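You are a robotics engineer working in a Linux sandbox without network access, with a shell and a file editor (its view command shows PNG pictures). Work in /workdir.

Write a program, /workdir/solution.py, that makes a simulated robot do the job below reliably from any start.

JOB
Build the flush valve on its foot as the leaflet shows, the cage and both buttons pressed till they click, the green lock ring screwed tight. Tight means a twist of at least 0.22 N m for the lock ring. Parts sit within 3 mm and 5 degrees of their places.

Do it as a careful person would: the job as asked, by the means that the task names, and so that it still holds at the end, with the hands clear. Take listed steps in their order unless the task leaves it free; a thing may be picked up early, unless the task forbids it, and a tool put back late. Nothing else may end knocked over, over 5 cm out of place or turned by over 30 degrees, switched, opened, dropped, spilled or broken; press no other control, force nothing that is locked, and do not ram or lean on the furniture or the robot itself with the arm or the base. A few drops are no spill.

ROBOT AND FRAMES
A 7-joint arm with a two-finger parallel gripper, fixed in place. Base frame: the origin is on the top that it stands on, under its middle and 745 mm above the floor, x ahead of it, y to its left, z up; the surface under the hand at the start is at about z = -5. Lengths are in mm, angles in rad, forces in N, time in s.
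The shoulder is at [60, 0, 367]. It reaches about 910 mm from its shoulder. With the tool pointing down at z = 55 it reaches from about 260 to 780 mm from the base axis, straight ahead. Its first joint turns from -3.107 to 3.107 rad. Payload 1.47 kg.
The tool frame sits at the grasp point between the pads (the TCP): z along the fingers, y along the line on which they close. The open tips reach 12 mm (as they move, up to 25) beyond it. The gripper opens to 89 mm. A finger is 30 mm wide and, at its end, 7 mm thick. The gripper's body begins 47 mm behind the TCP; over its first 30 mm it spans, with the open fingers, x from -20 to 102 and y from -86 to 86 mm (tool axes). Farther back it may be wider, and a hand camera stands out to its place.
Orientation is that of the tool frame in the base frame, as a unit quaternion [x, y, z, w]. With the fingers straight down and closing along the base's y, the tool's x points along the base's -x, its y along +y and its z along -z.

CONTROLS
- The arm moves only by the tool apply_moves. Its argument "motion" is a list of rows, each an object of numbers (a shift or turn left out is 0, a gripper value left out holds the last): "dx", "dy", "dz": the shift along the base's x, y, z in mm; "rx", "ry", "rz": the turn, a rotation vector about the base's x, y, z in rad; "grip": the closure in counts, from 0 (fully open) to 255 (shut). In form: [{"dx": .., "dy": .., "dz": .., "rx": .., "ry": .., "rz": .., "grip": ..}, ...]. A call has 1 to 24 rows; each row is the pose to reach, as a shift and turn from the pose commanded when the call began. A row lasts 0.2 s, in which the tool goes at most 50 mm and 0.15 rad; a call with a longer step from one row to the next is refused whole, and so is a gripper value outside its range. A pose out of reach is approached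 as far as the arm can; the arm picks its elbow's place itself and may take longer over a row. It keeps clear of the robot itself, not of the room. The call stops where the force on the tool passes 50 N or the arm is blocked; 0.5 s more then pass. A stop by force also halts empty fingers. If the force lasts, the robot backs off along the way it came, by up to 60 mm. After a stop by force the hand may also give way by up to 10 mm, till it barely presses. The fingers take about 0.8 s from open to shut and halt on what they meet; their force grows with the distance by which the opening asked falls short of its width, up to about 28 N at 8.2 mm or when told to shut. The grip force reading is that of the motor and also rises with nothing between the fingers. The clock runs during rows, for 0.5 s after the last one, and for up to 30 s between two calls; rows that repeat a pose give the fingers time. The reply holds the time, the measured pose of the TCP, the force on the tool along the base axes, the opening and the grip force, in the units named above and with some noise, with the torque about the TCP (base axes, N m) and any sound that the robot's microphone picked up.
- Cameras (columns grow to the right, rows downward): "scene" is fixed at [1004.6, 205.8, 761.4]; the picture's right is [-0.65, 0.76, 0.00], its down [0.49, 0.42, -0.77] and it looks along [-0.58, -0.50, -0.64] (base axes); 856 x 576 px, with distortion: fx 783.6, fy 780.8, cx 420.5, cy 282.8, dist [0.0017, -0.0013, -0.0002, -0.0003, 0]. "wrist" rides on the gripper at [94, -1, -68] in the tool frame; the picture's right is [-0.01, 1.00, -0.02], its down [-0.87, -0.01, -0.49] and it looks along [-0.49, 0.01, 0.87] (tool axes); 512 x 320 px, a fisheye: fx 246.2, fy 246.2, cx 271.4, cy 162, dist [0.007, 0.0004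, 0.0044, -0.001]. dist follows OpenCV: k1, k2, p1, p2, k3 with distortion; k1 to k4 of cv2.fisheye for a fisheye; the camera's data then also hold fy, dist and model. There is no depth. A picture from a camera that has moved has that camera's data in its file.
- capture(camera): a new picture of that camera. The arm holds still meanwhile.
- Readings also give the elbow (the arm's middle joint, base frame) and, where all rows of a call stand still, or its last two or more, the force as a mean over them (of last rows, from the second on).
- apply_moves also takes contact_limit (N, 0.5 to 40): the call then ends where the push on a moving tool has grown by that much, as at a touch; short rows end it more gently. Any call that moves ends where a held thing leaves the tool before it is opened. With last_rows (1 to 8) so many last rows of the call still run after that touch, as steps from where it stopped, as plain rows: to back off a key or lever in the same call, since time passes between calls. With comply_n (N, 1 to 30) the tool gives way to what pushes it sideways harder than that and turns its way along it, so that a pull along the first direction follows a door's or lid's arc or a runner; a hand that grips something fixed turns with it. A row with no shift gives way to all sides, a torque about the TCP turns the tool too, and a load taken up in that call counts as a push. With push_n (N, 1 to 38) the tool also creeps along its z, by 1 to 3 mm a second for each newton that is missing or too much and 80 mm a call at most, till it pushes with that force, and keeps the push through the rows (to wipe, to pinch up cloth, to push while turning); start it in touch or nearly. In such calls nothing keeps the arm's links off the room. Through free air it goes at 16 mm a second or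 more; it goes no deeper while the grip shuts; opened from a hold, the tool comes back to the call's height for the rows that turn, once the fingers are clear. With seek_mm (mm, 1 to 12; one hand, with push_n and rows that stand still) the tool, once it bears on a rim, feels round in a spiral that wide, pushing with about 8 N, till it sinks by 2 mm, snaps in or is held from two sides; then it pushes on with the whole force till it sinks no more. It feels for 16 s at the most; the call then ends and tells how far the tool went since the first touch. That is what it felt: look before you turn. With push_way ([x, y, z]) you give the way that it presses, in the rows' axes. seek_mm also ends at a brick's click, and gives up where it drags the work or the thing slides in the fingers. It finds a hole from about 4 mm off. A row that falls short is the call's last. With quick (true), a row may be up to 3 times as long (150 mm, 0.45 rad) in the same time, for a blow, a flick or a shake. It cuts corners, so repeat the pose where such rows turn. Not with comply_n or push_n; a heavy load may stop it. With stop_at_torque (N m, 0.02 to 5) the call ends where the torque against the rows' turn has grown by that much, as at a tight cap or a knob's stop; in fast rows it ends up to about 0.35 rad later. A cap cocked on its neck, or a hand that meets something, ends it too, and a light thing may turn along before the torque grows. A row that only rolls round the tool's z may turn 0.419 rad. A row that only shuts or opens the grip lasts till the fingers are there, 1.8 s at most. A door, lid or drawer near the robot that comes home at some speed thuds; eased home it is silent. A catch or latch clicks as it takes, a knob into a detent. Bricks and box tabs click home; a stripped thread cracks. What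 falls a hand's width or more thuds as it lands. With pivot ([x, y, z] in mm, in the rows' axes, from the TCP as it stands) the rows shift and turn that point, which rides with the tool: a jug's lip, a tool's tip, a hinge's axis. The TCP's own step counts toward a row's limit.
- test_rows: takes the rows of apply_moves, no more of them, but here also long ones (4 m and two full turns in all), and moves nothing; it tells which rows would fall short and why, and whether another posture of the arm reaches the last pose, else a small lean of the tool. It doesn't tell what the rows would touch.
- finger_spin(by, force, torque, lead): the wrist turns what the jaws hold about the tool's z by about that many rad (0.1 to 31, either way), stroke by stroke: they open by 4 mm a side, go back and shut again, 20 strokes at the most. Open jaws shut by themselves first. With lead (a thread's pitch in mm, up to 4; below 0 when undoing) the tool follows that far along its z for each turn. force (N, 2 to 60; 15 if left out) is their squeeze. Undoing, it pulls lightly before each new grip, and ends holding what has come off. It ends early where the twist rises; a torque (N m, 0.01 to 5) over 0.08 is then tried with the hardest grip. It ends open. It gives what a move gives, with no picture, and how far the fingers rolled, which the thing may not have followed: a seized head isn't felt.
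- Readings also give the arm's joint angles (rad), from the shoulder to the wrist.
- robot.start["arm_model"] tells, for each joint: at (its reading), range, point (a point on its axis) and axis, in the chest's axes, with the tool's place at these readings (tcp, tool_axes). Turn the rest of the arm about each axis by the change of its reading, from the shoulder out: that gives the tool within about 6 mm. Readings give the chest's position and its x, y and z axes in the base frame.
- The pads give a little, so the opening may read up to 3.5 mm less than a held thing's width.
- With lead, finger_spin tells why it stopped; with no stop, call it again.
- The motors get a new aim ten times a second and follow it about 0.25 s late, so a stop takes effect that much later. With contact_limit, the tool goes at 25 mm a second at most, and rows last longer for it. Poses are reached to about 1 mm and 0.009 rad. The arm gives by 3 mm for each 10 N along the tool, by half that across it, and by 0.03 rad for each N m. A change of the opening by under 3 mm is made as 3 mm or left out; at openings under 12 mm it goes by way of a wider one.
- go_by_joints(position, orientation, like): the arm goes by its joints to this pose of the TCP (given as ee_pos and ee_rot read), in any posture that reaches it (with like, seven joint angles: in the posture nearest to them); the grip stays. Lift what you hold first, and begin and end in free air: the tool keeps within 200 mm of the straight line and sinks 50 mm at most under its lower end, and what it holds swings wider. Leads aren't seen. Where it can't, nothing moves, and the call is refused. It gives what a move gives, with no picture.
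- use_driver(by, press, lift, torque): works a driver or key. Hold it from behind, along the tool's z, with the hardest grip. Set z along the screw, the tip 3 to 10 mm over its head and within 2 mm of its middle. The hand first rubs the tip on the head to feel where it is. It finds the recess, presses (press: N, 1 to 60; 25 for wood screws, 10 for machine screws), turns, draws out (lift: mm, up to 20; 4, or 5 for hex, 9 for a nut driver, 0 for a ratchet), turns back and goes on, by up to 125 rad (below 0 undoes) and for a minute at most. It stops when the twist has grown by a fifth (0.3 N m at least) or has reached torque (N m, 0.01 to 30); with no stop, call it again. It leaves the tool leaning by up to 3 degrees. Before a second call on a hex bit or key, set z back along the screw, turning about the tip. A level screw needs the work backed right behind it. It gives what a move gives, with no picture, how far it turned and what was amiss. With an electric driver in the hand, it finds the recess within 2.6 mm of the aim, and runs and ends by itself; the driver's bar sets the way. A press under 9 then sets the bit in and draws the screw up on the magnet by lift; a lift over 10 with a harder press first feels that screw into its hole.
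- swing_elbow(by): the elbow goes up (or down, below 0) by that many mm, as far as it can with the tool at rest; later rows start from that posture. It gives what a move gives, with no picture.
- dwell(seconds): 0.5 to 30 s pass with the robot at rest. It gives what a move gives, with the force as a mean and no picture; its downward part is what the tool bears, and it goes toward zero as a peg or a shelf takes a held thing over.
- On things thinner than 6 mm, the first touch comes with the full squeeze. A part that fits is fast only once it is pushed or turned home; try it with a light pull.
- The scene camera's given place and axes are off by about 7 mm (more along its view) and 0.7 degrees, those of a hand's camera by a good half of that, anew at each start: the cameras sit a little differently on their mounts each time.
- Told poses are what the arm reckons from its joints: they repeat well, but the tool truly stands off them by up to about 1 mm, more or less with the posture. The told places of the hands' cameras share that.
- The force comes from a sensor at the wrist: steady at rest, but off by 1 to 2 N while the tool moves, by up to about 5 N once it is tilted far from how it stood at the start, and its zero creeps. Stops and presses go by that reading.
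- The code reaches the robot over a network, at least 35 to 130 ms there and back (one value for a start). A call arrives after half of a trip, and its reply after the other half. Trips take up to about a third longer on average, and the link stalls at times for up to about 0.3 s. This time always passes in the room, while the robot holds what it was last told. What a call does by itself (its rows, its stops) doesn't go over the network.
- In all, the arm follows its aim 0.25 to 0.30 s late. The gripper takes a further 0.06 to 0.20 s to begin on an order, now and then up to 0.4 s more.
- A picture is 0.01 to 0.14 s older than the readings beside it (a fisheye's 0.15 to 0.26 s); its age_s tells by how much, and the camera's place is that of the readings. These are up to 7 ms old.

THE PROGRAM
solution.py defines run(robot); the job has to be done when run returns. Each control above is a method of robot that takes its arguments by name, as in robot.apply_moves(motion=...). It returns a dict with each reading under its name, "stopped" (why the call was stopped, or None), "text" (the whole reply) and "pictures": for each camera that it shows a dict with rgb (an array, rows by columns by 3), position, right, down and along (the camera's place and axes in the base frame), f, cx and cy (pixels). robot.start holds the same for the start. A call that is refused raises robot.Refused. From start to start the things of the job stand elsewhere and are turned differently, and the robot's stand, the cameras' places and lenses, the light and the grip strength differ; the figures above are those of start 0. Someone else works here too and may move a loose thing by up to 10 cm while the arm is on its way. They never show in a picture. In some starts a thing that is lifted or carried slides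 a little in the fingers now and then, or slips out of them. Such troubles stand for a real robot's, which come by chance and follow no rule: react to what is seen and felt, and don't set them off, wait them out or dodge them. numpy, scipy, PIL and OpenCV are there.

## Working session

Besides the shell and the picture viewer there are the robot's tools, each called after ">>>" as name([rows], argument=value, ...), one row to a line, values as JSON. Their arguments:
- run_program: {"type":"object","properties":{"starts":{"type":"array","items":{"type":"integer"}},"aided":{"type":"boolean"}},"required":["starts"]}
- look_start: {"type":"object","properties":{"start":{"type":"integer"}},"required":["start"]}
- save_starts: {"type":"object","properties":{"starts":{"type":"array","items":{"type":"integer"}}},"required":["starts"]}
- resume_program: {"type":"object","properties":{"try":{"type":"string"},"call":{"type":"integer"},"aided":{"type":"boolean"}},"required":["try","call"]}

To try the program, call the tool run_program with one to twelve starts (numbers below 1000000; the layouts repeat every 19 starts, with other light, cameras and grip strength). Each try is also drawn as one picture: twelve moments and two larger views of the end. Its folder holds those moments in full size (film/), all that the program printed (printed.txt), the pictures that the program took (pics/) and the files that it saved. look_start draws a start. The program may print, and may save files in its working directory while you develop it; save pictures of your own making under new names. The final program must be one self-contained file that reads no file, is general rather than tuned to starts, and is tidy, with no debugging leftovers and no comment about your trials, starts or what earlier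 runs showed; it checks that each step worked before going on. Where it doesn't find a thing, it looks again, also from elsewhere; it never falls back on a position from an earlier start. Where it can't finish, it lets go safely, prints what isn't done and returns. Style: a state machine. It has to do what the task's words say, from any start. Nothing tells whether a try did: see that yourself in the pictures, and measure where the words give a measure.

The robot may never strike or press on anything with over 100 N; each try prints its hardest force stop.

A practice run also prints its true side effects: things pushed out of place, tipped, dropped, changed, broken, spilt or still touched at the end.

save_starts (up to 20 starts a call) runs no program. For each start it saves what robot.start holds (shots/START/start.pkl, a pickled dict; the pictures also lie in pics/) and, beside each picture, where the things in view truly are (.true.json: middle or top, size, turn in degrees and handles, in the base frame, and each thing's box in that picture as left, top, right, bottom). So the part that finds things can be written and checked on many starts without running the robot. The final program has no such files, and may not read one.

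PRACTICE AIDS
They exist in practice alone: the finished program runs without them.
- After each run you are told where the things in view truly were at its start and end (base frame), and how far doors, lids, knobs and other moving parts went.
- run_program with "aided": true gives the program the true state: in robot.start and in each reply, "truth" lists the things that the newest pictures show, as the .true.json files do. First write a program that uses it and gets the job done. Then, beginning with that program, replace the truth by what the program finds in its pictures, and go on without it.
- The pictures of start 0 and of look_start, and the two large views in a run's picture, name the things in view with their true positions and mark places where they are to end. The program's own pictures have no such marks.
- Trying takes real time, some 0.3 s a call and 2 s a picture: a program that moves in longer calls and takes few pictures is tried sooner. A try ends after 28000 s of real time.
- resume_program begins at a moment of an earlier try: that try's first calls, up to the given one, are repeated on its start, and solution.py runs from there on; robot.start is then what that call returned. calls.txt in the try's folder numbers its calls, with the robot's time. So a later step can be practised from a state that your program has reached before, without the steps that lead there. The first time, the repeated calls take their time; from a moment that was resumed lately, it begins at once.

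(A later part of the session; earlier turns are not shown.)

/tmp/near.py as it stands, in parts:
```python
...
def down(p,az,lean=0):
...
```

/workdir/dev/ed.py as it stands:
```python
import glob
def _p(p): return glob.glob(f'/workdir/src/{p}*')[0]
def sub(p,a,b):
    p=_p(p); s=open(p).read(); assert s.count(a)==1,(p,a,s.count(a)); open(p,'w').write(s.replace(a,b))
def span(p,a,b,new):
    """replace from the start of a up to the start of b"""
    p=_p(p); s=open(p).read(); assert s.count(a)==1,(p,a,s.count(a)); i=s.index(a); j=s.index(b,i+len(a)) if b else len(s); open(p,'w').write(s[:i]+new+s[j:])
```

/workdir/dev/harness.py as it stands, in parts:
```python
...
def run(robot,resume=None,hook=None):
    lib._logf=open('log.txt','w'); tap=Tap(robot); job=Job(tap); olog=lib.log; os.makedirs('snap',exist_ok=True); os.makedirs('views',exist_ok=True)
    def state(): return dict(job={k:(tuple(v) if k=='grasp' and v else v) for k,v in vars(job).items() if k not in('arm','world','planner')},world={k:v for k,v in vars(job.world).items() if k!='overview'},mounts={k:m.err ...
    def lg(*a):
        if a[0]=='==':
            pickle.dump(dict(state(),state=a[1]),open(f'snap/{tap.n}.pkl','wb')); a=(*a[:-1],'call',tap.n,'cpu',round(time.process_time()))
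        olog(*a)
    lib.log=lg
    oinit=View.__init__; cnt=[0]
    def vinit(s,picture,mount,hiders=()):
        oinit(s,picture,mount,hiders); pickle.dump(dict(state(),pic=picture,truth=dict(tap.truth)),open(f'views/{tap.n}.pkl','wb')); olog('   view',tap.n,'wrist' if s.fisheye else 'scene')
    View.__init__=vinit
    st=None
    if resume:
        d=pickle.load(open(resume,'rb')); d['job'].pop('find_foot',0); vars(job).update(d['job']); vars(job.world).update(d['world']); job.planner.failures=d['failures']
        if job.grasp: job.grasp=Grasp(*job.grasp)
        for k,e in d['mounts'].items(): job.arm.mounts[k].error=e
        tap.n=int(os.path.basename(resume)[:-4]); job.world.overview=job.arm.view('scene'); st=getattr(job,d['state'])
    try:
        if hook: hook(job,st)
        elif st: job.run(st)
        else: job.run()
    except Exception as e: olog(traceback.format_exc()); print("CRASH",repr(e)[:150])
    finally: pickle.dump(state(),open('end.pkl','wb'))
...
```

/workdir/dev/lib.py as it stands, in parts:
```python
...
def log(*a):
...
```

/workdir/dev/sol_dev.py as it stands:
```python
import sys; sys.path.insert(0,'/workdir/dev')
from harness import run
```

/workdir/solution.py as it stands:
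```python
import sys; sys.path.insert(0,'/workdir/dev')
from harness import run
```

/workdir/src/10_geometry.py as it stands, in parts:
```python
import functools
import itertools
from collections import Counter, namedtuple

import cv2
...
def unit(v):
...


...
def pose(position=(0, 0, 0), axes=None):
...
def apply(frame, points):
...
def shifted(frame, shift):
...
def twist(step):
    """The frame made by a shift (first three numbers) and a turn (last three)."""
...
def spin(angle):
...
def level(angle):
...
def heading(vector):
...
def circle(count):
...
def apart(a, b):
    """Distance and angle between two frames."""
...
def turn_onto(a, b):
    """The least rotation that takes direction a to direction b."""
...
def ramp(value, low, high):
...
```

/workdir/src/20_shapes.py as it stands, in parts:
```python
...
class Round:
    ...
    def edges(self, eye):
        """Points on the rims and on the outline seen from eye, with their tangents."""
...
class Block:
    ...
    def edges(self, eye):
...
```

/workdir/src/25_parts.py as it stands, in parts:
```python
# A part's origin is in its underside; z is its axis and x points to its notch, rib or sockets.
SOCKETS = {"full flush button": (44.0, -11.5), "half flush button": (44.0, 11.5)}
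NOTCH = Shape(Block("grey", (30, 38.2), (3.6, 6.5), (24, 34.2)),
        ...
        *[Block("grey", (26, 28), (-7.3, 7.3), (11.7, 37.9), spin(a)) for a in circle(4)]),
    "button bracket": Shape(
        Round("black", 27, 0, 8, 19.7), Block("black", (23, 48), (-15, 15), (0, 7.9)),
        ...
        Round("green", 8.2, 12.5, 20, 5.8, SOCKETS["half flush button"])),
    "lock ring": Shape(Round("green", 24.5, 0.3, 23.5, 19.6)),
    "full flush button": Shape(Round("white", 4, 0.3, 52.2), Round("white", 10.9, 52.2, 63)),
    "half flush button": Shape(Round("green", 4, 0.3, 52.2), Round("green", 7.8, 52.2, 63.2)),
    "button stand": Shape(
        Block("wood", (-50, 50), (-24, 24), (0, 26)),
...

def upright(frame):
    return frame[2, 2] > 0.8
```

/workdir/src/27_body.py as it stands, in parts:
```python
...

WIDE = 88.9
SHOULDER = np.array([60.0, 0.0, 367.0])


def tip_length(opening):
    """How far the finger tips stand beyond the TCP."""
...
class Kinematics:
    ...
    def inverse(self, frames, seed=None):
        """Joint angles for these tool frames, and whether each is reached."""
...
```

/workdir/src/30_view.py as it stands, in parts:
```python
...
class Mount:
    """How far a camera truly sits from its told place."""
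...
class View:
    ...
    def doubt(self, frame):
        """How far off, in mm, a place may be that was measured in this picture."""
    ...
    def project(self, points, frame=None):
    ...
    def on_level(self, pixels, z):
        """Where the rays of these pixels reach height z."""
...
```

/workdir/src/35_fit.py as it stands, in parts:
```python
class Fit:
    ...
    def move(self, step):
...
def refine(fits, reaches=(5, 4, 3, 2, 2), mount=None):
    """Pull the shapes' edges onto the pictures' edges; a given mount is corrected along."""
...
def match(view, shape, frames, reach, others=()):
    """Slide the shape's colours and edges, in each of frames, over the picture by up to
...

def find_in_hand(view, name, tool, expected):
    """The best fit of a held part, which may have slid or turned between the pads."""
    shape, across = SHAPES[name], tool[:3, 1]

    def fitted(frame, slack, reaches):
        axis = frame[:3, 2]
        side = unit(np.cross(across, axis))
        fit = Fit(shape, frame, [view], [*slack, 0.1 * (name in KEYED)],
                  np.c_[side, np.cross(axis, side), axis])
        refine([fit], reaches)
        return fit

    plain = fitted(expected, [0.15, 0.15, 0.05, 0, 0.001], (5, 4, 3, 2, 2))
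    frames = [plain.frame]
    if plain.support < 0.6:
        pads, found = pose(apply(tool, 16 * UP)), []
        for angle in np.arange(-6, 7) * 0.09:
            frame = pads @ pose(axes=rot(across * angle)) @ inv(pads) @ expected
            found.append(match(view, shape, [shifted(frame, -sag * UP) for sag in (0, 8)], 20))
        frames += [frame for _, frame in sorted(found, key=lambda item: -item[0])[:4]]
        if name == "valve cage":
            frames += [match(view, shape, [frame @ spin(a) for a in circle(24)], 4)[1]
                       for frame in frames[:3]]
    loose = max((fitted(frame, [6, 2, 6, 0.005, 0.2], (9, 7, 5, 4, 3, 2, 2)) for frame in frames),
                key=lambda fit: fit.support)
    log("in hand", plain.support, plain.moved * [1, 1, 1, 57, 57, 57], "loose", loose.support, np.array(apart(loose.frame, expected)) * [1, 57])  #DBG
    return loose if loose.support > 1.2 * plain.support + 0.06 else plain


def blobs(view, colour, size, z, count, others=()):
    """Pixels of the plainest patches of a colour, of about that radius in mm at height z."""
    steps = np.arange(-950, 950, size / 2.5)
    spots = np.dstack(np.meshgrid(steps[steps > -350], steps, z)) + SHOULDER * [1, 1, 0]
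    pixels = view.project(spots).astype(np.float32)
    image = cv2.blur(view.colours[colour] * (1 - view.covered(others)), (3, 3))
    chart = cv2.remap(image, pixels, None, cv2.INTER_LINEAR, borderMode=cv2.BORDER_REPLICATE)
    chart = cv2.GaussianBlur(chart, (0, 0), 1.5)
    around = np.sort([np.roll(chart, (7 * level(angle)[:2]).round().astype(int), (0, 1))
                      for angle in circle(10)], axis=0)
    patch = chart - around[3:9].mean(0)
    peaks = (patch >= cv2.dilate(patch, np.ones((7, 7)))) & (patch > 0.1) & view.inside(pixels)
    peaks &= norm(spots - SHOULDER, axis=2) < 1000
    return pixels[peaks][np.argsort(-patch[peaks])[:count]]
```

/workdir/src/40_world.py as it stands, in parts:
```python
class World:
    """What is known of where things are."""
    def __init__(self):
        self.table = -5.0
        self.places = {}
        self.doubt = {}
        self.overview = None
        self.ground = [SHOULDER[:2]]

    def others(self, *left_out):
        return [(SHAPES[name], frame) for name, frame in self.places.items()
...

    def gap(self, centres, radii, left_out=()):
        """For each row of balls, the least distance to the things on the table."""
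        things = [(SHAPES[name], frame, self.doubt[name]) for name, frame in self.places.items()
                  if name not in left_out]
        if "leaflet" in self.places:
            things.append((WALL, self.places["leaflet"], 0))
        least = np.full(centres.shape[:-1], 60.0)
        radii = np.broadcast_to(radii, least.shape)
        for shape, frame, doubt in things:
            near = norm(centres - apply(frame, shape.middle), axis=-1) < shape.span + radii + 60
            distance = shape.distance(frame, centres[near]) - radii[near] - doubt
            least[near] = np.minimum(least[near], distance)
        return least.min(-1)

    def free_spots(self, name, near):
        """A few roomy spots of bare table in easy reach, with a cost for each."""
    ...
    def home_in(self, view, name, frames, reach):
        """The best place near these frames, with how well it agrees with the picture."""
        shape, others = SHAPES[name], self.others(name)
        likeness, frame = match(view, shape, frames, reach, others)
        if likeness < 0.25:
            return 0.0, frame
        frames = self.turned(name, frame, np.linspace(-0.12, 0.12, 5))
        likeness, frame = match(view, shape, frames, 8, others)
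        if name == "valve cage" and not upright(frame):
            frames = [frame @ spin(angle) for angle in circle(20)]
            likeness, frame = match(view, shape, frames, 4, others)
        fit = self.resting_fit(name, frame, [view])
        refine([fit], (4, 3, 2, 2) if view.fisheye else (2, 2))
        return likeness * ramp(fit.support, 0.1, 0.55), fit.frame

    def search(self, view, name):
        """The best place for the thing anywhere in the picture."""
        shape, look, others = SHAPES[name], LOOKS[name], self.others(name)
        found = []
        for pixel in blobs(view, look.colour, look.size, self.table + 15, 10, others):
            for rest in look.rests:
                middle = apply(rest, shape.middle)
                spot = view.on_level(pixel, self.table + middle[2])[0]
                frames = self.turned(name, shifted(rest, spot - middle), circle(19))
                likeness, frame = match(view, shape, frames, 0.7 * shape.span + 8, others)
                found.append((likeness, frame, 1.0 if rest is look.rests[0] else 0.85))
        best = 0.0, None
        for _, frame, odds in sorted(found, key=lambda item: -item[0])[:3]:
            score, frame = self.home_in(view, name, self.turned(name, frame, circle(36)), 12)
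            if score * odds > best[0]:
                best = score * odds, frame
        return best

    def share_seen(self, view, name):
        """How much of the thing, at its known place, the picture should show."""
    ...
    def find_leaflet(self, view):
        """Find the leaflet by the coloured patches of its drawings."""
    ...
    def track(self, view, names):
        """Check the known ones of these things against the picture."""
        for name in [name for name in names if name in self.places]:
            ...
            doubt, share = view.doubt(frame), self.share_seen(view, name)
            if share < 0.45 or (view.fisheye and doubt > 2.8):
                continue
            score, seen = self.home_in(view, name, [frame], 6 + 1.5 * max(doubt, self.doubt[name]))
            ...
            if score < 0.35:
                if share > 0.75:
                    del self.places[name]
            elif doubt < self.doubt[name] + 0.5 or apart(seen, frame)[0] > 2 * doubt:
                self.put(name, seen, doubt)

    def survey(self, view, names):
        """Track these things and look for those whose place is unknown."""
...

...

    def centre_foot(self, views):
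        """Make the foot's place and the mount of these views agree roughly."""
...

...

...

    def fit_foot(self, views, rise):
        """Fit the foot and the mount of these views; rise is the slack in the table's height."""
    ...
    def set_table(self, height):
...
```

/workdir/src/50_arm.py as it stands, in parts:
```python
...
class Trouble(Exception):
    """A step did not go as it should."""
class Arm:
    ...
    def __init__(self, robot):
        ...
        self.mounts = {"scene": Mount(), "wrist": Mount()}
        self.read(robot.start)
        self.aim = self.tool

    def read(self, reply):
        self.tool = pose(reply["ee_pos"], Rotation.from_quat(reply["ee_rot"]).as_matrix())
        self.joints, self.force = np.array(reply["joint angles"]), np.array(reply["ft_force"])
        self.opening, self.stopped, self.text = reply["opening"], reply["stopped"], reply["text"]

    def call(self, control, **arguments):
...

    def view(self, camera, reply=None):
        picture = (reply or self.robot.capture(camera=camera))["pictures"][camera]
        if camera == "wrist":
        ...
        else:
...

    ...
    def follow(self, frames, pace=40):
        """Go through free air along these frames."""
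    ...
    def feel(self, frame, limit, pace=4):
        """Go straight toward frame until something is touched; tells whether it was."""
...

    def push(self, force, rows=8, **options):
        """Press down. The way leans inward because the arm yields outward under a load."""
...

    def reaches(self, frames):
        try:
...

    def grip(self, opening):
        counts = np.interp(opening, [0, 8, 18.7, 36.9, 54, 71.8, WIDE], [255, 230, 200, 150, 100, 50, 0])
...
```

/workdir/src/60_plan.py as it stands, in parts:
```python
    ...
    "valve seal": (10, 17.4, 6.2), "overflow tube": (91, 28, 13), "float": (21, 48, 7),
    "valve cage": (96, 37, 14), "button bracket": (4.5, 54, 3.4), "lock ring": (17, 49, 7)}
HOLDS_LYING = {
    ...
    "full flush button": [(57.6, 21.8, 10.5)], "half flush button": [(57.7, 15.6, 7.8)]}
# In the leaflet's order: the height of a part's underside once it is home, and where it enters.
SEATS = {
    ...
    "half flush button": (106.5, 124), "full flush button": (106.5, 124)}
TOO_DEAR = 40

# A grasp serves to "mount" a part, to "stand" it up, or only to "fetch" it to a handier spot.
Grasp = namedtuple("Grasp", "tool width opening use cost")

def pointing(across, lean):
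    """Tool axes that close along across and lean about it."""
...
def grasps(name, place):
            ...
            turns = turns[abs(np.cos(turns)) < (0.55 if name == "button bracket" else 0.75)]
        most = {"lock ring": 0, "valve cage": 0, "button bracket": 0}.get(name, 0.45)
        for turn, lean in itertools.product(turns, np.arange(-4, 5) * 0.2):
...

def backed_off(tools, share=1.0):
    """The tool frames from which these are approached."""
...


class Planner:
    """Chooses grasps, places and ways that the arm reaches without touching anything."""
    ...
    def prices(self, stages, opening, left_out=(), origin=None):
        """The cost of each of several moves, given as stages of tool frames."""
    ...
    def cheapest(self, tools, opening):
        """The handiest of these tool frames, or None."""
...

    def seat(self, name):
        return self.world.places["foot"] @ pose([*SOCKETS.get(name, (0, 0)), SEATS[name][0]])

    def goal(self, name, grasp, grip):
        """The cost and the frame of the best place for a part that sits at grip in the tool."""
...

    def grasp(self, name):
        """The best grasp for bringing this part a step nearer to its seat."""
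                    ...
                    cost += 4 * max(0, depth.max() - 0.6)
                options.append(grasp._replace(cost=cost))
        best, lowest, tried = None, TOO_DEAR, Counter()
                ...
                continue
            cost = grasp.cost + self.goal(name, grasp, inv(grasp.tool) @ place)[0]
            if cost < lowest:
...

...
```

```bash
cd /workdir && cp -r src /tmp/src_bak1 && cat > /tmp/e.py <<'E'
from ed import *
# ---- fit
span('35','''    plain = fitted(expected''','def blobs(','''    def rolled(frame):
        if name != "valve cage":
            return []
        return [match(view, shape, [frame @ spin(angle) for angle in circle(24)], 4)[1]]

    def merit(fit):
        return fit.support - 0.2 * norm(fit.frame[:3, 2] - expected[:3, 2])

    plain = fitted(expected, [1, 1, 0.05, 0, 0.001], (5, 4, 3, 2, 2))
    pads, found = pose(apply(tool, 16 * UP)), []
    for angle in np.arange(-6, 7) * 0.09:
        frame = pads @ pose(axes=rot(across * angle)) @ inv(pads) @ expected
        found.append(match(view, shape, [shifted(frame, -sag * UP) for sag in (0, 8)], 20))
    frames = [plain.frame] + [frame for _, frame in sorted(found, key=lambda item: -item[0])[:5]]
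    frames += [other for frame in frames[:3] for other in rolled(frame)]
    slid = max((fitted(frame, [4, 2, 4, 0.005, 0.2], (9, 7, 5, 4, 3, 2, 2)) for frame in frames), key=merit)
    log("in hand", plain.support, plain.moved[[0, 1, 5]] * [1, 1, 57], "slid", merit(slid), np.array(apart(slid.frame, expected)) * [1, 57], "SLID" * int(merit(slid) > (1 + bias) * plain.support + 0.3 * bias))  #DBG
    if merit(slid) > (1 + bias) * plain.support + 0.3 * bias:
        return slid
    plain.move(np.r_[-plain.moved[:3].clip(-1.5, 1.5) / 2, 0, 0, 0])
    return plain


''')
sub('35','''def find_in_hand(view, name, tool, expected):
    """The best fit of a held part, which may have slid or turned between the pads."""''','''def find_in_hand(view, name, tool, expected, bias):
    """Fit a held part. It may have slid between the pads; bias favours that it has not."""''')
# ---- world
sub('40','''        self.overview = None
''','''        self.overview = None
        self.pixels = {}
        self.refuted = []
''')
sub('40','''    def gap(self''','''    def note(self, view, name, frame):
        self.put(name, frame, view.doubt(frame))
        if not view.fisheye:
            self.pixels[name] = view.project(apply(frame, SHAPES[name].middle))

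    def refute(self, name):
        self.refuted.append((name, apply(self.places.pop(name), SHAPES[name].middle)))

    def gap(self''')
sub('40','''        if name == "valve cage" and not upright(frame):''','''        if name == "valve cage":''')
sub('40','''                found.append((likeness, frame, 1.0 if rest is look.rests[0] else 0.85))
''','''                misses = sum(other == name and norm(apply(frame, shape.middle) - point) < 25
                             for other, point in self.refuted if view.doubt(frame) > 2)
                odds = (1.0 if rest is look.rests[0] else 0.85) * 0.7 ** misses
                found.append((likeness * 0.7 ** misses, frame, odds))
''')
sub('40','''                if share > 0.75:
                    del self.places[name]
            elif doubt < self.doubt[name] + 0.5 or apart(seen, frame)[0] > 2 * doubt:
                self.put(name, seen, doubt)
''','''                if share > 0.75:
                    self.refute(name)
            elif doubt < self.doubt[name] + 0.5 or apart(seen, frame)[0] > 2 * doubt:
                self.note(view, name, seen)
''')
span('40','    def survey(self','    def centre_foot','''    def discover(self, view, names):
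        """Look for those of these things whose place is unknown, the plainest first."""
        for needed in (0.65, 0.45):
            for name in names:
                if name not in self.places:
                    score, frame = self.search(view, name)
                    if score > needed and not (view.fisheye and view.doubt(frame) > 4.5):
                        log("found", "w" if view.fisheye else "s", name, score, apply(frame, SHAPES[name].middle), frame[2, 2])  #DBG
                        self.note(view, name, frame)

    def seat(self, name):
        """Where the part belongs."""
        if name in SOCKETS:
            rise = SEATS[name].home - SEATS["button bracket"].home
            return self.places["button bracket"] @ pose([*SOCKETS[name], rise])
        return shifted(self.places["foot"], SEATS[name].home * UP)

    def over_seat(self, name, frame):
        return upright(frame) and norm((frame - self.seat(name))[:2, 3]) < 15

    def height_over_seat(self, view, name):
        """How far above its seat the picture shows the part; None if it is not there."""
        shape, seat = SHAPES[name], self.seat(name)
        frames = [shifted(seat, rise * UP) for rise in np.arange(0, SEATS[name].travel, 3)]
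        likeness, frame = match(view, shape, frames, 1)
        fits = [Fit(shape, start, [view], [0.3, 0.3, 5, 0, 0, 0.05 * (name in KEYED)], others=self.others(name))
                for start in (seat, shifted(seat, (frame - seat)[2, 3] * UP))]
        refine(fits)
        fit = max(fits, key=lambda fit: fit.support)
        log("on seat", name, likeness, fit.support, (fit.frame - seat)[:3, 3], fit.moved[5] * 57)  #DBG
        return (fit.frame - seat)[2, 3] if likeness > 0.4 and fit.support > 0.25 else None

    def align(self, view):
        """Correct the fixed camera, and the rough places seen by it, from those known well."""
        middles = {name: apply(self.places[name], SHAPES[name].middle)
                   for name in self.pixels if name in self.places}
        sure = [name for name in middles if self.doubt[name] < 3]

        def misses(error):
            seen = [view.project(middles[name], view.told @ twist(error)) - self.pixels[name] for name in sure]
            return np.r_[np.ravel(seen), error / (1.4 * Mount.PLAY)]

        view.mount.error = least_squares(misses, view.mount.error, loss="soft_l1", x_scale="jac").x
        for name in set(middles) - set(sure):
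            spot = view.on_level(self.pixels[name], middles[name][2])[0]
            self.put(name, shifted(self.places[name], spot - middles[name]), 8)
        self.find_leaflet(view)

''')
# ---- parts
span('60','# In the leaflet','TOO_DEAR = 40','')
sub('25','''

def upright(frame):''','''
# Where a part goes, in the leaflet's order: the height of its underside when it is home, how far
# it slides down to get there, how near to home it has passed every rim, and the push to seat it.
Seat = namedtuple("Seat", "home travel slack push")
SEATS = {
    "valve seal": Seat(32, 40, 1.5, 35),
    "overflow tube": Seat(35.5, 37, 5, 12),
    "float": Seat(64.5, 76, 5, 10),
    "valve cage": Seat(24, 116, 4.5, 12),
    "button bracket": Seat(104, 36, 4.5, 10),
    "lock ring": Seat(112, 28, 11, 10),
    "half flush button": Seat(108.5, 16, 5, 15),
    "full flush button": Seat(108.5, 16, 5, 15),
}


def upright(frame):''')
sub('25','(44.0, -11.5), "half flush button": (44.0, 11.5)','(44.0, -11.5), "half flush button": (44.0, 11.5)')
# ---- plan
sub('60','''"lock ring": (17, 49, 7)}''','''"lock ring": (18, 49, 7),
    "full flush button": (58, 21.8, 7), "half flush button": (58, 15.6, 7)}''')
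sub('60','''most = {"lock ring": 0, "valve cage": 0, "button bracket": 0}.get(name, 0.45)''','''most = 0 if name in KEYED else 0.45''')
sub('60','"tool width opening use cost")','"tool width opening use cost place", defaults=[None])')
span('60','    def seat(self','    def grasp(self','''    def goal(self, name, grasp, grip, origin):
        """The cost and the frame of the best place for a part that sits at grip in the tool."""
        if grasp.use == "mount":
            places = [self.world.seat(name) @ spin(a) for a in circle(1 if name in KEYED else 24)]
            extra, rise = 0, SEATS[name].travel + HOVER
        else:
            spots, costs = self.world.free_spots(name, origin[:3, 3])
            places = [pose(spot) @ spin(a) @ laid(name, grasp) for spot in spots for a in circle(12)]
            extra, rise = np.repeat(costs, 12), 45
        tools = np.array(places) @ inv(grip)
        cost = extra + self.prices([tools, pose(rise / 2 * UP) @ tools, pose(rise * UP) @ tools,
                                    backed_off(tools)], grasp.width + 10, [name], origin)
        return cost.min(), places[cost.argmin()]

''')
sub('60','TOO_DEAR = 40','HOVER = 20\nTOO_DEAR = 40')
sub('60','''def backed_off(''','''def laid(name, grasp):
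    """How the part is to meet the table, with its middle over the origin."""
    shape, axes, axis = SHAPES[name], grasp.place[:3, :3], grasp.place[:3, 2]
    if grasp.use == "turn":
        way = unit(np.cross(grasp.tool[:3, 2], -UP))
        target = rot(way * (2.0 if shape.high[2] < 25 else np.pi / 2)) @ -UP
    else:
        rests = [STANDING] if grasp.use == "stand" else LOOKS[name].rests
        target = rot(UP * heading(axis)) @ min(rests, key=lambda rest: abs(rest[2, 2] - axis[2]))[:3, 2]
    axes = turn_onto(axis, target) @ axes
    lowest = (shape.edges(UP * 1e3)[0] @ axes[2]).min()
    return pose(-axes @ shape.middle * (1, 1, 0) - lowest * UP, axes)


def backed_off(''')
sub('60','''                options.append(grasp._replace(cost=cost))''','''                if not upright(place) and grasp.use != "fetch":
                    sight = unit(apply(place, SHAPES[name].middle) - apply(grasp.tool, EYE))
                    cost += 2 * ramp(abs(sight @ place[:3, 2]), 0.85, 0.95)
                options.append(grasp._replace(cost=cost, place=place))''')
sub('60','inv(grasp.tool) @ place)[0]','inv(grasp.tool) @ place, grasp.tool)[0]')
sub('27','WIDE = 88.9\n','WIDE = 88.9\nEYE = np.array([94.0, 0.0, -68.0])\n')
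# ---- arm
sub('50','''        self.read(robot.start)
''','''        self.clicked = False
        self.read(robot.start)
''')
sub('50','''        self.opening, self.stopped, self.text = reply["opening"], reply["stopped"], reply["text"]
''','''        self.opening, self.stopped = reply["opening"], reply["stopped"]
        self.clicked |= bool(re.search("heard:.*(snap|click)", reply["text"]))
''')
span('50','    def reaches(self','    def grip(self','')
sub('10','import itertools\n','import itertools\nimport re\n')
E
./py /tmp/e.py; cat > src/70_job.py <<'E'
# ------------------------------------------------------------------- the job

PATIENCE = 12
TWIST = 0.35


class Job:
    """The state machine: each state is a method that returns the next one."""

    def __init__(self, robot):
        self.arm, self.world = Arm(robot), World()
        self.planner = Planner(self.arm, self.world)
        self.to_do = list(SEATS)
        self.troubles = Counter()
        self.calibrated = False
        self.grasp = None       # how the part is taken
        self.grip = None        # the held part's frame in the tool
        self.goal = None        # where the held part is going
        self.fumbles = 0        # troubles since it was taken

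    def run(self):
        state = self.find_foot
        state = vars(self).pop("first", state)  #DBG
        while state:
            log("==", state.__name__, self.to_do[:1], self)  #DBG
            try:
                state = state()
            except Trouble as trouble:
                print(f"{state.__name__}: {trouble}")
                log("TROUBLE", state.__name__, self.to_do[:1], trouble)  #DBG
                self.troubles[len(self.to_do)] += 1
                if state == self.withdraw:
                    break
                state = self.recover if self.troubles[len(self.to_do)] < PATIENCE else self.withdraw
        print("Not done: " + ", ".join(self.to_do) if self.to_do else "The flush valve is built.")

    # ---- helpers

    @property
    def part(self):
        return self.to_do[0]

    @property
    def loose(self):
        """The things whose places have to be watched."""
        return [name for name in LOOKS
                if name in self.to_do or name == "button stand" or not self.calibrated]

    @property
    def short(self):
        """How far the held part is above its goal."""
        return (self.arm.tool @ self.grip - self.goal)[2, 3]

    def travel(self, tool):
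        if self.grip is None:
            self.arm.follow(self.planner.way(tool))
        else:
            load = apply(self.grip, SHAPES[self.part].edges(UP * 1e3)[0][::9])
            self.arm.follow(self.planner.way(tool, load), 25)

    def overlook(self):
        world = self.world
        world.overview = self.arm.view("scene")
        if "leaflet" not in world.places:
            world.find_leaflet(world.overview)
        world.track(world.overview, self.loose)
        world.discover(world.overview, self.loose)

    def look_down(self):
        world, view = self.world, self.arm.view("wrist")
        world.track(view, self.loose)
        if self.calibrated and self.part not in world.places:
            height = world.height_over_seat(view, self.part)
            if height is not None:
                world.put(self.part, shifted(world.seat(self.part), height * UP), 1)
        world.discover(view, self.loose)

    def viewpoint(self, point, distance, leans=(0, 0.4, -0.4), turns=circle(12)):
        """A handy tool frame from which the wrist camera sees that point, or None."""
        tools = [pose(point, pointing(level(turn), lean)) @ pose([-25, 0, -distance])
                 for turn in turns for lean in leans]
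        return self.planner.cheapest(tools, self.arm.opening)

    def lookout(self, turn, lean=0.0):
        """A tool frame high above everything, turned that far aside from the foot."""
        ahead = heading(self.world.places["foot"][:3, 3] - SHOULDER) if "foot" in self.world.places else 0
        angle = np.clip(ahead + turn, -1.9, 1.6)
        return pose(SHOULDER + (330 + 100 * lean) * level(angle), pointing(level(angle - np.pi / 2), lean))

    def look_around(self, *names):
        """Look with both cameras from several places, until these things are found."""
        for turn, lean in itertools.product((0.9, 0, -0.9, -1.6, 1.6), (0, 0.7)):
            if not self.world.places.keys() >= set(names):
                self.travel(self.lookout(turn, lean))
                self.overlook()
                self.look_down()
        if names[0] not in self.world.places:
            raise Trouble(f"the {names[0]} is nowhere to be seen")

    def check_hold(self):
        opening, grasp = self.arm.opening, self.grasp
        if opening < 3 or not (grasp.use == "fetch" or grasp.width - 7 < opening < grasp.width + 8):
            raise Trouble(f"the {self.part} is not in the fingers as planned")

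    def let_go(self):
        arm = self.arm
        self.grip = None
        arm.grip(arm.opening + 10)
        arm.follow([backed_off(arm.tool, 0), backed_off(arm.tool)], 20)

    # ---- states

    def find_foot(self):
        """Rise clear of everything, take up the arm's plain posture and find the foot."""
        arm = self.arm
        self.overlook()
        arm.follow([shifted(arm.tool, max(0, 390 - arm.tool[2, 3]) * UP)])
        arm.repose(shifted(self.lookout(0), 25 * UP))
        self.look_around("foot", "leaflet")
        return self.calibrate

    def calibrate(self):
        """Measure the foot, the table's height and both cameras' mounts."""
        arm, world, views = self.arm, self.world, []
        world.doubt = dict.fromkeys(world.places, 20)
        outward = heading(world.places["foot"][:3, 3] - SHOULDER) - np.pi / 2
        for distance, turn, lean in ((190, 0, 0), (105, -1.7, 0), (105, -0.8, 0.4), (105, 1.7, 0),
                                     (105, 0.8, 0.4), (105, 0, -0.35), (85, 0, 0)):
            tool = self.viewpoint(apply(world.places["foot"], 30 * UP), distance, [lean],
                                  outward + turn + np.array([-0.3, 0, 0.3]))
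            if tool is not None:
                self.travel(tool)
                views.append(arm.view("wrist"))
                world.centre_foot(views)
                world.align(world.overview)
        if len(views) < 3 or world.fit_foot(views, 4) < 0.4:
            world.refute("foot")
            arm.mounts = {camera: Mount() for camera in arm.mounts}
            raise Trouble("the foot is not where it seemed to be")
        tool = pose(apply(world.places["foot"], (PIN_TOP + tip_length(0)) * UP),
                    pointing(level(outward), 0))
        self.travel(shifted(tool, 20 * UP))
        arm.grip(0)
        if not arm.feel(shifted(tool, -8 * UP), 3, 1.5):
            raise Trouble("the foot's pin is not where it seemed to be")
        log("pin", arm.tool[:3, 3] - tool[:3, 3])  #DBG
        world.set_table(world.table + arm.tool[2, 3] - tool[2, 3])
        arm.follow([shifted(tool, 40 * UP)])
        world.fit_foot(views, 0)
        self.calibrated = True
        for view in views:
            world.track(view, self.loose)
        world.align(world.overview)
        log("scene", arm.mounts["scene"].error * [1, 1, 1, 57, 57, 57])  #DBG
        return self.locate

    def locate(self):
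        self.grasp = None
        self.overlook()
        self.look_around(self.part)
        return self.approach

    def approach(self):
        """Hover over the part until a close look confirms the planned grasp."""
        arm, world = self.arm, self.world
        self.grasp = self.planner.grasp(self.part)
        for _ in range(4):
            self.travel(backed_off(self.grasp.tool))
            arm.grip(self.grasp.opening)
            self.look_down()
            if self.part not in world.places:
                raise Trouble(f"the {self.part} is no longer there")
            self.grasp = self.planner.grasp(self.part)
            distance, angle = apart(arm.tool, backed_off(self.grasp.tool))
            if distance < 12 and angle < 0.2 and world.doubt[self.part] < 2:
                return self.pick
        raise Trouble(f"the {self.part} cannot be made out")

    def pick(self):
        arm, world, grasp = self.arm, self.world, self.grasp
        arm.follow([backed_off(grasp.tool)])
        arm.grip(grasp.opening)
        if arm.feel(backed_off(grasp.tool, 0), 6) or arm.feel(grasp.tool, 6):
            if apart(arm.tool, grasp.tool)[0] > 3:
                raise Trouble("the fingers met something")
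            arm.follow([shifted(arm.tool, 0.7 * UP)])
        _v = arm.view("wrist"); _s, _f = world.home_in(_v, self.part, [grasp.place], 8)  #DBG
        log("last look", world.share_seen(_v, self.part), _s, (_f - grasp.place)[:3, 3])  #DBG
        arm.grip(0)
        self.check_hold()
        self.grip, self.fumbles = inv(arm.tool) @ world.places.pop(self.part), 0
        log("picked", arm.opening, self.grip[:3, 3], self.grip[:3, 2])  #DBG
        if world.over_seat(self.part, grasp.place):
            self.goal = world.seat(self.part)
            return self.insert
        arm.follow([backed_off(grasp.tool, 0), backed_off(grasp.tool)], 20)
        return self.carry

    def carry(self):
        """Bring the part over its goal, and see there how it sits in the fingers."""
        arm, mounting = self.arm, self.grasp.use == "mount"
        rise = (SEATS[self.part].travel + HOVER if mounting else 45) * UP
        for _ in range(3):
            self.check_hold()
            cost, self.goal = self.planner.goal(self.part, self.grasp, self.grip, arm.tool)
            if cost > TOO_DEAR:
                raise Trouble(f"the {self.part} cannot be placed as it is held")
            self.travel(shifted(self.goal @ inv(self.grip), rise))
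            expected = arm.tool @ self.grip
            fit = find_in_hand(arm.view("wrist"), self.part, arm.tool, expected,
                               0.05 if self.fumbles else 0.3)
            if fit.support > 0.25:
                self.grip = inv(arm.tool) @ fit.frame
            elif mounting:
                raise Trouble(f"the {self.part} cannot be made out in the fingers")
            distance, angle = apart(arm.tool, shifted(self.goal @ inv(self.grip), rise))
            if distance < 10 and angle < 0.15:
                arm.follow([shifted(self.goal @ inv(self.grip), rise - 8 * UP)])
                return self.insert if mounting else self.set_down
        raise Trouble(f"the {self.part} keeps sliding")

    def set_down(self):
        arm = self.arm
        arm.feel(shifted(self.goal @ inv(self.grip), -6 * UP), 3, 3)
        log("down", self.short)  #DBG
        self.world.put(self.part, self.goal, 4)
        self.let_go()
        self.look_down()
        return self.locate

    def insert(self):
        """Lower the part to its seat, feeling for the way past each rim that it meets."""
        arm, seat = self.arm, SEATS[self.part]
        turns = [0.04, -0.04, 0.09, -0.09, 0] if self.part in KEYED else []
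        arm.clicked, stuck_at = False, np.inf
        for _ in range(10):
            arm.feel(shifted(arm.aim, -(self.short + 4) * UP), 4, 3)
            log("feel", (arm.tool @ self.grip - self.goal)[:3, 3])  #DBG
            if self.short < seat.slack:
                break
            if turns and self.short < 13:
                tool = self.goal @ spin(turns.pop(0)) @ inv(self.grip)
                arm.follow([shifted(arm.tool, 2 * UP), shifted(tool, (self.short + 2) * UP)])
                continue
            if self.short > stuck_at - 1:
                break
            stuck_at = self.short
            arm.seek(seat.push)
            log("seek", (arm.tool @ self.grip - self.goal)[:3, 3])  #DBG
            if self.short < seat.slack or arm.clicked:
                break
        self.check_hold()
        if self.short > seat.slack + 1.5 and not arm.clicked:
            raise Trouble(f"the {self.part} does not go in")
        if self.part == "lock ring":
            return self.screw
        return self.press if self.part in ("valve cage", *SOCKETS) else self.verify

    def press(self):
        arm = self.arm
        for force in (12, 20, 28, 38):
            if not arm.clicked:
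                arm.push(force)
        arm.push(2)
        if not arm.clicked:
            raise Trouble(f"the {self.part} does not click")
        return self.verify

    def screw(self):
        """Take the ring afresh, from straight above and clear of the sockets, and tighten it."""
        arm, width = self.arm, self.grasp.width
        tool = pose(apply(self.goal, (np.clip(self.short, 0, 7.5) + 14.5 + tip_length(width)) * UP),
                    pointing(level(heading(arm.tool[:3, 1])), 0))
        self.grip = None
        arm.grip(width + 10)
        arm.follow([shifted(arm.tool, 4 * UP), shifted(tool, 4 * UP), tool], 10)
        for _ in range(4):
            arm.call("finger_spin", by=31, force=20, torque=TWIST, lead=2)
            log("spin", (arm.tool - tool)[:3, 3], arm.stopped)  #DBG
            if arm.stopped:
                break
        return self.verify

    def verify(self):
        """Let go and see that the part sits on its seat."""
        world = self.world
        self.let_go()
        height = world.height_over_seat(self.arm.view("wrist"), self.part)
        if height is None or abs(height) > 3:
            raise Trouble(f"the {self.part} is not on its seat")
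        world.put(self.part, self.goal, 0.5)
        if self.to_do.pop(0) == "lock ring":
            return self.gauge_sockets
        return self.locate if self.to_do else self.withdraw

    def gauge_sockets(self):
        """The bracket turns a little as the ring is tightened: see where it has ended."""
        world, name, views = self.world, "button bracket", []
        place = world.places[name]
        for side in (-1, 1):
            turns = heading(place[:3, 1]) + np.pi + side * np.array([0.3, 0.7, 1.1, 1.5])
            tool = self.viewpoint(apply(place, (30, 0, 20)), 80, turns=turns)
            if tool is not None:
                self.travel(tool)
                views.append(self.arm.view("wrist"))
        fit = Fit(SHAPES[name], place, views, [0.5, 0.5, 0.1, 0, 0, 0.05], others=world.others(name))
        refine([fit])
        log("sockets", len(views), fit.support, fit.moved * [1, 1, 1, 57, 57, 57])  #DBG
        if fit.support > 0.25:
            world.put(name, fit.frame, 0.5)
        return self.locate

    def recover(self):
        """Try again with a held part, then put it back; with none, look for it anew."""
        arm, world = self.arm, self.world
        arm.call("dwell", seconds=1.5)
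        if self.grip is None:
            if self.grasp:
                self.planner.failures.append(self.grasp.tool)
        elif arm.opening > 3:
            self.fumbles += 1
            if self.fumbles > 1:
                self.grasp = self.grasp._replace(use="fetch")
            if self.fumbles < 4:
                part, seat = arm.tool @ self.grip, world.seat(self.part)
                rise = SEATS[self.part].travel + HOVER - (part - seat)[2, 3]
                arm.follow([shifted(arm.tool, (rise if world.over_seat(self.part, part) else 15) * UP)], 8)
                return self.carry
            arm.feel(shifted(arm.tool, (world.table - arm.tool[2, 3]) * UP), 3)
        self.let_go()
        self.look_down()
        return self.locate if self.calibrated else self.find_foot

    def withdraw(self):
        """Put down whatever is held and take the hand away from the work."""
        arm = self.arm
        if self.grip is not None and arm.opening > 3:
            arm.feel(shifted(arm.tool, (self.world.table - arm.tool[2, 3]) * UP), 3)
        if self.to_do:
            self.let_go()
        self.travel(self.lookout(0))


def run(robot):
    Job(robot).run()
E
cat > /tmp/e.py <<'E'
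from ed import *
span('50','    def push(self','    def grip(self','''    def seek(self, force):
        """Feel for the hole under a part that is in touch, and push the part in."""
        self.call("apply_moves", motion=[{}] * 3, push_n=force, seek_mm=4, push_way=[0, 0, -1])

    def push(self, force):
        """Press down. The way leans inward because the arm yields outward under a load."""
        way = unit(-UP - 0.18 * level(heading(self.tool[:3, 3] - SHOULDER)))
        self.call("apply_moves", motion=[{}] * 8, push_n=force, push_way=way.tolist())

    def repose(self, tool):
        """Go to a tool frame in the posture that the planner reckons with."""
        self.call("go_by_joints", position=tool[:3, 3].tolist(),
                  orientation=Rotation.from_matrix(tool[:3, :3]).as_quat().tolist(),
                  like=self.kinematics.inverse(tool)[0][0].tolist())

''')
sub('50','''        self.aim = self.tool

    def run_rows''','''        self.aim = self.tool
        if "left the tool" in (self.stopped or ""):
            raise Trouble("the part slipped out of the fingers")

    def run_rows''')
sub('50','''    def view(self, camera, reply=None):
        picture = (reply or self.robot.capture(camera=camera))["pictures"][camera]''','''    def view(self, camera):
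        picture = self.robot.capture(camera=camera)["pictures"][camera]''')
sub('40','''            if share < 0.45 or (view.fisheye and doubt > 2.8):
                continue''','''            if share < 0.45 or (doubt > 2.8 and (view.fisheye or frame[2, 3] > self.table + 20 and upright(frame))):
                continue''')
E
./py /tmp/e.py; python3 - <<'E'
p='/workdir/dev/harness.py'; s=open(p).read()
s=s.replace("elif st: job.run(st)","elif st: job.first=st; job.run()")
s=s.replace("olog('   view',tap.n,'wrist' if s.fisheye else 'scene')","""olog('   view',tap.n,'wrist' if s.fisheye else 'scene')
        if job.grip is not None and job.part in tap.truth:
            t=tap.truth[job.part]; T=job.arm.tool@job.grip; olog('truth in hand',(t['centre']-apply(T,SHAPES[job.part].middle)).round(1),'tilt',t['tilt'],round(np.degrees(np.arccos(T[2,2].clip(-1,1)))))""")
open(p,'w').write(s)
E
./py -c "import lib" ; cp dev/sol_dev.py solution.py
```

```text
(no output)
```

>>> run_program(starts=[5,0,1], aided=true)

```text
start 5: the program ran to its end; ended at 840 s after 369 calls; force stops 0; side effects: none; picture: runs/023_start5/film.png
truly, at the start (base frame, mm): valve seal middle [387.0, -176.0, 3.0], turned 75.0 degrees; overflow tube middle [215.0, 97.0, 48.0], turned -161.0 degrees; float middle [509.0, 61.0, 9.0], turned 171.0 degrees; button bracket middle [690.0, 15.0, 5.0], turned -127.0 degrees; valve cage middle [761.0, -121.0, 22.0], turned 129.0 degrees; lock ring middle [603.0, -253.0, 7.0], turned 0.0 degrees; full flush button middle [508.0, 256.0, 3.0], turned -26.0 degrees; half flush button middle [526.0, -11.0, 1.0], turned 143.0 degrees
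truly, at the end (base frame, mm): valve seal middle [601.0, -57.0, 35.0], turned 78.0 degrees; overflow tube middle [600.0, -58.0, 83.0], turned -157.0 degrees; button bracket middle [592.0, -66.0, 109.0], turned -39.0 degrees; valve cage middle [599.0, -59.0, 73.0], turned -39.0 degrees; lock ring middle [600.0, -57.0, 120.0], turned -32.0 degrees; full flush button middle [563.0, -84.0, 135.0], turned 176.0 degrees; half flush button middle [581.0, -98.0, 135.0], turned 119.0 degrees; button stand middle [367.0, 140.0, 8.0], turned -69.0 degrees
verify: the arm fell short
pick: the button bracket is not in the fingers as planned
verify: the arm fell short
verify: the full flush button is not on its seat
approach: the full flush button is no longer there
approach: the full flush button is no longer there
press: the full flush button does not click
recover: the arm fell short
carry: the full flush button cannot be placed as it is held
carry: the full flush button cannot be placed as it is held
The flush valve is built.

start 0: the program ran to its end; ended at 577 s after 248 calls; force stops 0; side effects: none; picture: runs/023_start0/film.png
truly, at the start (base frame, mm): valve seal middle [470.0, -300.0, 2.0], turned -91.0 degrees; overflow tube middle [632.0, -485.0, 47.0], turned -149.0 degrees; float middle [476.0, -178.0, 9.0], turned -116.0 degrees; button bracket middle [340.0, -104.0, 5.0], turned -23.0 degrees; valve cage middle [206.0, -423.0, 22.0], turned -98.0 degrees; lock ring middle [217.0, -298.0, 7.0], turned 122.0 degrees; full flush button middle [747.0, -338.0, 3.0], turned -124.0 degrees; half flush button middle [291.0, -217.0, 1.0], turned 147.0 degrees; leaflet middle [307.0, -573.0, 128.0], turned -180.0 degrees
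truly, at the end (base frame, mm): valve seal middle [348.0, -304.0, 34.0], turned -96.0 degrees; overflow tube middle [348.0, -305.0, 82.0], turned -155.0 degrees; button bracket middle [349.0, -292.0, 109.0], turned 172.0 degrees; valve cage middle [348.0, -301.0, 73.0], turned 174.0 degrees; lock ring middle [348.0, -304.0, 120.0], turned 137.0 degrees; full flush button middle [364.0, -262.0, 135.0], turned -63.0 degrees; half flush button middle [342.0, -259.0, 135.0], turned 56.0 degrees; leaflet middle [307.0, -573.0, 128.0], turned -180.0 degrees
verify: the arm fell short
The flush valve is built.

start 1: the program ran to its end; ended at 679 s after 315 calls; force stops 0; side effects: none; picture: runs/023_start1/film.png
truly, at the start (base frame, mm): valve seal middle [401.0, -38.0, 3.0], turned 75.0 degrees; overflow tube middle [555.0, -154.0, 48.0], turned -22.0 degrees; float middle [370.0, -133.0, 9.0], turned 1.0 degrees; button bracket middle [37.0, -362.0, 5.0], turned 149.0 degrees; valve cage middle [241.0, -338.0, 23.0], turned 39.0 degrees; lock ring middle [171.0, -256.0, 7.0], turned -94.0 degrees; full flush button middle [420.0, -272.0, 3.0], turned -15.0 degrees; half flush button middle [622.0, -329.0, 1.0], turned 112.0 degrees; button stand middle [538.0, -267.0, 8.0], turned -135.0 degrees
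truly, at the end (base frame, mm): valve seal middle [300.0, -236.0, 35.0], turned 80.0 degrees; overflow tube middle [300.0, -235.0, 83.0], turned -18.0 degrees; button bracket middle [298.0, -223.0, 109.0], turned -175.0 degrees; valve cage middle [299.0, -232.0, 73.0], turned -175.0 degrees; lock ring middle [299.0, -235.0, 120.0], turned -100.0 degrees; full flush button middle [307.0, -191.0, 136.0], turned 31.0 degrees; half flush button middle [284.0, -193.0, 136.0], turned 54.0 degrees; leaflet middle [392.0, -496.0, 128.0], turned -174.0 degrees; button stand middle [538.0, -267.0, 8.0], turned -135.0 degrees
pick: the float is not in the fingers as planned
verify: the full flush button is not on its seat
press: the full flush button does not click
recover: the arm fell short
carry: the full flush button cannot be placed as it is held
carry: the full flush button cannot be placed as it is held
The flush valve is built.
```

```bash
cd /workdir; ./lg '023_start5' '^(TROUBLE|last|truth in|in hand|feel|seek|spin|on seat|sockets|down|Trace)|finge|heard' 230
```

```text
last look 0.79 0.88 [-0.85  0.42  0.  ]
truth in hand [ 0.8 -0.3  0.3] tilt 0 0
in hand 0.26 [ 0.32  0.45 -0.  ] slid 0.32 [5.84 1.98] 
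feel [ 0.08 -0.25 37.  ]
seek [ 0.13  0.34 -1.  ]
on seat valve seal 0.85 0.82 [0.07 0.54 0.51] -0.00
last look 1.00 0.38 [0.23 0.41 0.  ]
truth in hand [2.3 1.4 1.3] tilt 0 0
in hand 0.30 [-1.78 -0.01  0.  ] slid 0.46 [4.3 3. ] 
feel [ 1.03 -0.01  9.3 ]
seek [-0.27 -1.8  -0.99]
TROUBLE verify ['overflow tube'] the arm fell short
on seat overflow tube 0.64 0.51 [ 0.31 -0.3   1.23] 0.00
last look 0.88 0.53 [-0.19 -0.41  0.  ]
feel [ 0.14 -0.3   1.13]
on seat overflow tube 0.74 0.53 [ 0.25 -0.4   1.7 ] 0.00
last look 1.00 0.98 [-0.78 -0.16  0.  ]
truth in hand [ 0.4 -0.7 -0.6] tilt 0 0
in hand 0.76 [ 0.57 -0.46 -0.  ] slid 0.78 [1.28 0.81] 
feel [-0.15 -0.06  0.6 ]
on seat float 0.68 0.85 [-0.18 -0.33  0.27] -0.00
last look 1.00 0.48 [-2.63 -1.36  0.  ]
truth in hand [-5.3 -0.4  1. ] tilt 0 0
in hand 0.48 [ 0.25 -0.43  2.16] slid 0.57 [1.56 3.07] 
down -0.17
last look 0.97 0.71 [-0.33  0.04  0.  ]
truth in hand [ 0.2 -0.1 -0.3] tilt 0 0
in hand 0.53 [ 0.79 -0.53 -0.94] slid 0.54 [2.5  2.24] 
feel [ 0.18 -0.45  1.42]
   # 139 apply {'push_n': 20, 'n': 8} 304.30 [600.6, -56.8, 125.4] F [-7.1, 0.1, 20.3] o 36.70 mean force: [-6.48, -0.07, 19.71] / heard: snap
on seat valve cage 0.70 0.49 [-0.08  0.24  0.33] 0.78
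last look 0.96 0.00 [13.19 -5.8  -0.  ]
TROUBLE pick ['button bracket'] the button bracket is not in the fingers as planned
on seat button bracket 0.00 0.34 [ 0.   -0.   -0.31] 0.00
last look 0.97 0.83 [0.14 0.32 0.  ]
truth in hand [ 0.3  0.7 -0.2] tilt 0 0
in hand 0.65 [ 0.36 -0.48 -0.2 ] slid 0.70 [1.72 0.21] 
feel [ 0.24 -0.45 24.91]
seek [-0.39 -1.7  -0.09]
TROUBLE verify ['button bracket'] the arm fell short
on seat button bracket 0.71 0.60 [-0.08 -0.11 -4.23] 1.27
last look 0.37 0.00 [-1.08 -6.19  0.  ]
feel [-2.58 -3.81 -4.23]
on seat button bracket 0.61 0.50 [-0.21 -0.01 -2.28] 2.08
last look 1.00 0.96 [ 0.07 -0.99  0.  ]
truth in hand [-0.3 -0.2 -0.1] tilt 0 0
in hand 0.82 [ 1.47 -0.34  0.  ] slid 0.87 [1.25 0.18] 
feel [-0.3  -0.85  7.01]
   # 212 finge {'by': 31, 'force': 20, 'torque': 0.35, 'lead': 2} 519.80 [600.5, -55.6, 146.6] F [-0.4, 0.6, 0.4] o 73.40 mean force: [-0.38, 0.26, 0.46] / fingers rolled: 18.919 / strokes: 8 / stopped: the twist at the wrist rose
spin [ 0.38  0.79 -5.17] the twist at the wrist rose to the torque asked for
on seat lock ring 0.85 0.94 [0.04 0.15 1.34] -0.00
sockets 2 0.80 [-0.21  0.24  0.01  0.    0.    0.69]
last look 1.00 0.82 [ 4.89 -4.14 -0.  ]
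truth in hand [-22.1   5.4   0.5] tilt 87 85
in hand 0.17 [1.24 0.33 0.  ] slid 0.48 [19.85 26.33] SLID
truth in hand [7.9 0.5 4.6] tilt 109 86
in hand 0.45 [-0.31 -0.7  -0.  ] slid 0.50 [8.03 2.47] 
down 5.64
on seat half flush button 0.00 0.00 [0. 0. 0.] 0.00
last look 1.00 0.94 [-0.04  0.47  0.  ]
truth in hand [ 0.3 -0.7 -0.4] tilt 1 0
in hand 0.79 [ 0.39 -0.17  0.  ] slid 0.87 [5.36 6.04] 
feel [ 0.87 -0.27  1.48]
   # 260 apply {'push_n': 20, 'n': 8} 611.70 [572.4, -117.3, 161.7] F [-4.3, -0.5, 21.3] o 15.50 mean force: [-4.28, -0.67, 19.63] / heard: snap
on seat half flush button 0.63 0.73 [ 0.32 -0.12  0.24] -0.00
last look 1.00 0.96 [0.32 0.56 0.  ]
truth in hand [-0.6 -0.7 -0.2] tilt 1 0
in hand 0.78 [ 0.64  0.03 -0.  ] slid 0.77 [1.78 0.94] 
feel [ 0.96 -0.05  1.51]
   # 285 apply {'push_n': 28, 'n': 8} 664.40 [552.8, -68.0, 165.3] F [-3.1, 0.3, 27.9] o 21.60 mean force: [-3.52, 0.41, 27.29] / heard: snap
on seat full flush button 0.25 0.44 [ 0.06  0.03 -0.49] -0.00
TROUBLE verify ['full flush button'] the full flush button is not on its seat
on seat full flush button 0.32 0.49 [0.14 0.1  0.28] -0.00
on seat full flush button 0.00 0.00 [0. 0. 0.] 0.00
TROUBLE approach ['full flush button'] the full flush button is no longer there
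on seat full flush button 0.00 0.00 [0. 0. 0.] 0.00
on seat full flush button 0.00 0.00 [0. 0. 0.] 0.00
TROUBLE approach ['full flush button'] the full flush button is no longer there
on seat full flush button 0.00 0.00 [0. 0. 0.] 0.00
on seat full flush button 0.38 0.59 [-0.04 -0.03  2.4 ] 0.00
on seat full flush button 0.00 0.00 [0. 0. 0.] 0.00
on seat full flush button 0.00 0.00 [0. 0. 0.] 0.00
on seat full flush button 0.91 0.79 [-0.08 -0.15  0.26] 0.00
last look 0.53 0.75 [-0.06 -0.07  0.  ]
feel [ 0.   -0.1   0.26]
TROUBLE press ['full flush button'] the full flush button does not click
   # 341 apply {'n': 11} 792.00 [558.7, -81.9, 213.9] F [-0.1, 0.2, 0.1] o 21.20 heard: pop
TROUBLE recover ['full flush button'] the arm fell short
TROUBLE carry ['full flush button'] the full flush button cannot be placed as it is held
TROUBLE carry ['full flush button'] the full flush button cannot be placed as it is held
on seat full flush button 0.73 0.55 [-0.1  -0.12  0.78] 0.00
last look 0.53 0.76 [-1.17  0.77  0.  ]
feel [ 0.4  -0.1   0.78]
   # 364 apply {'push_n': 28, 'n': 8} 831.50 [564.9, -83.6, 176.5] F [-7.1, 0.1, 29.5] o 21.60 mean force: [-5.98, 0.2, 27.57] / heard: snap
on seat full flush button 0.73 0.54 [-0.19 -0.25 -0.11] 0.00
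```

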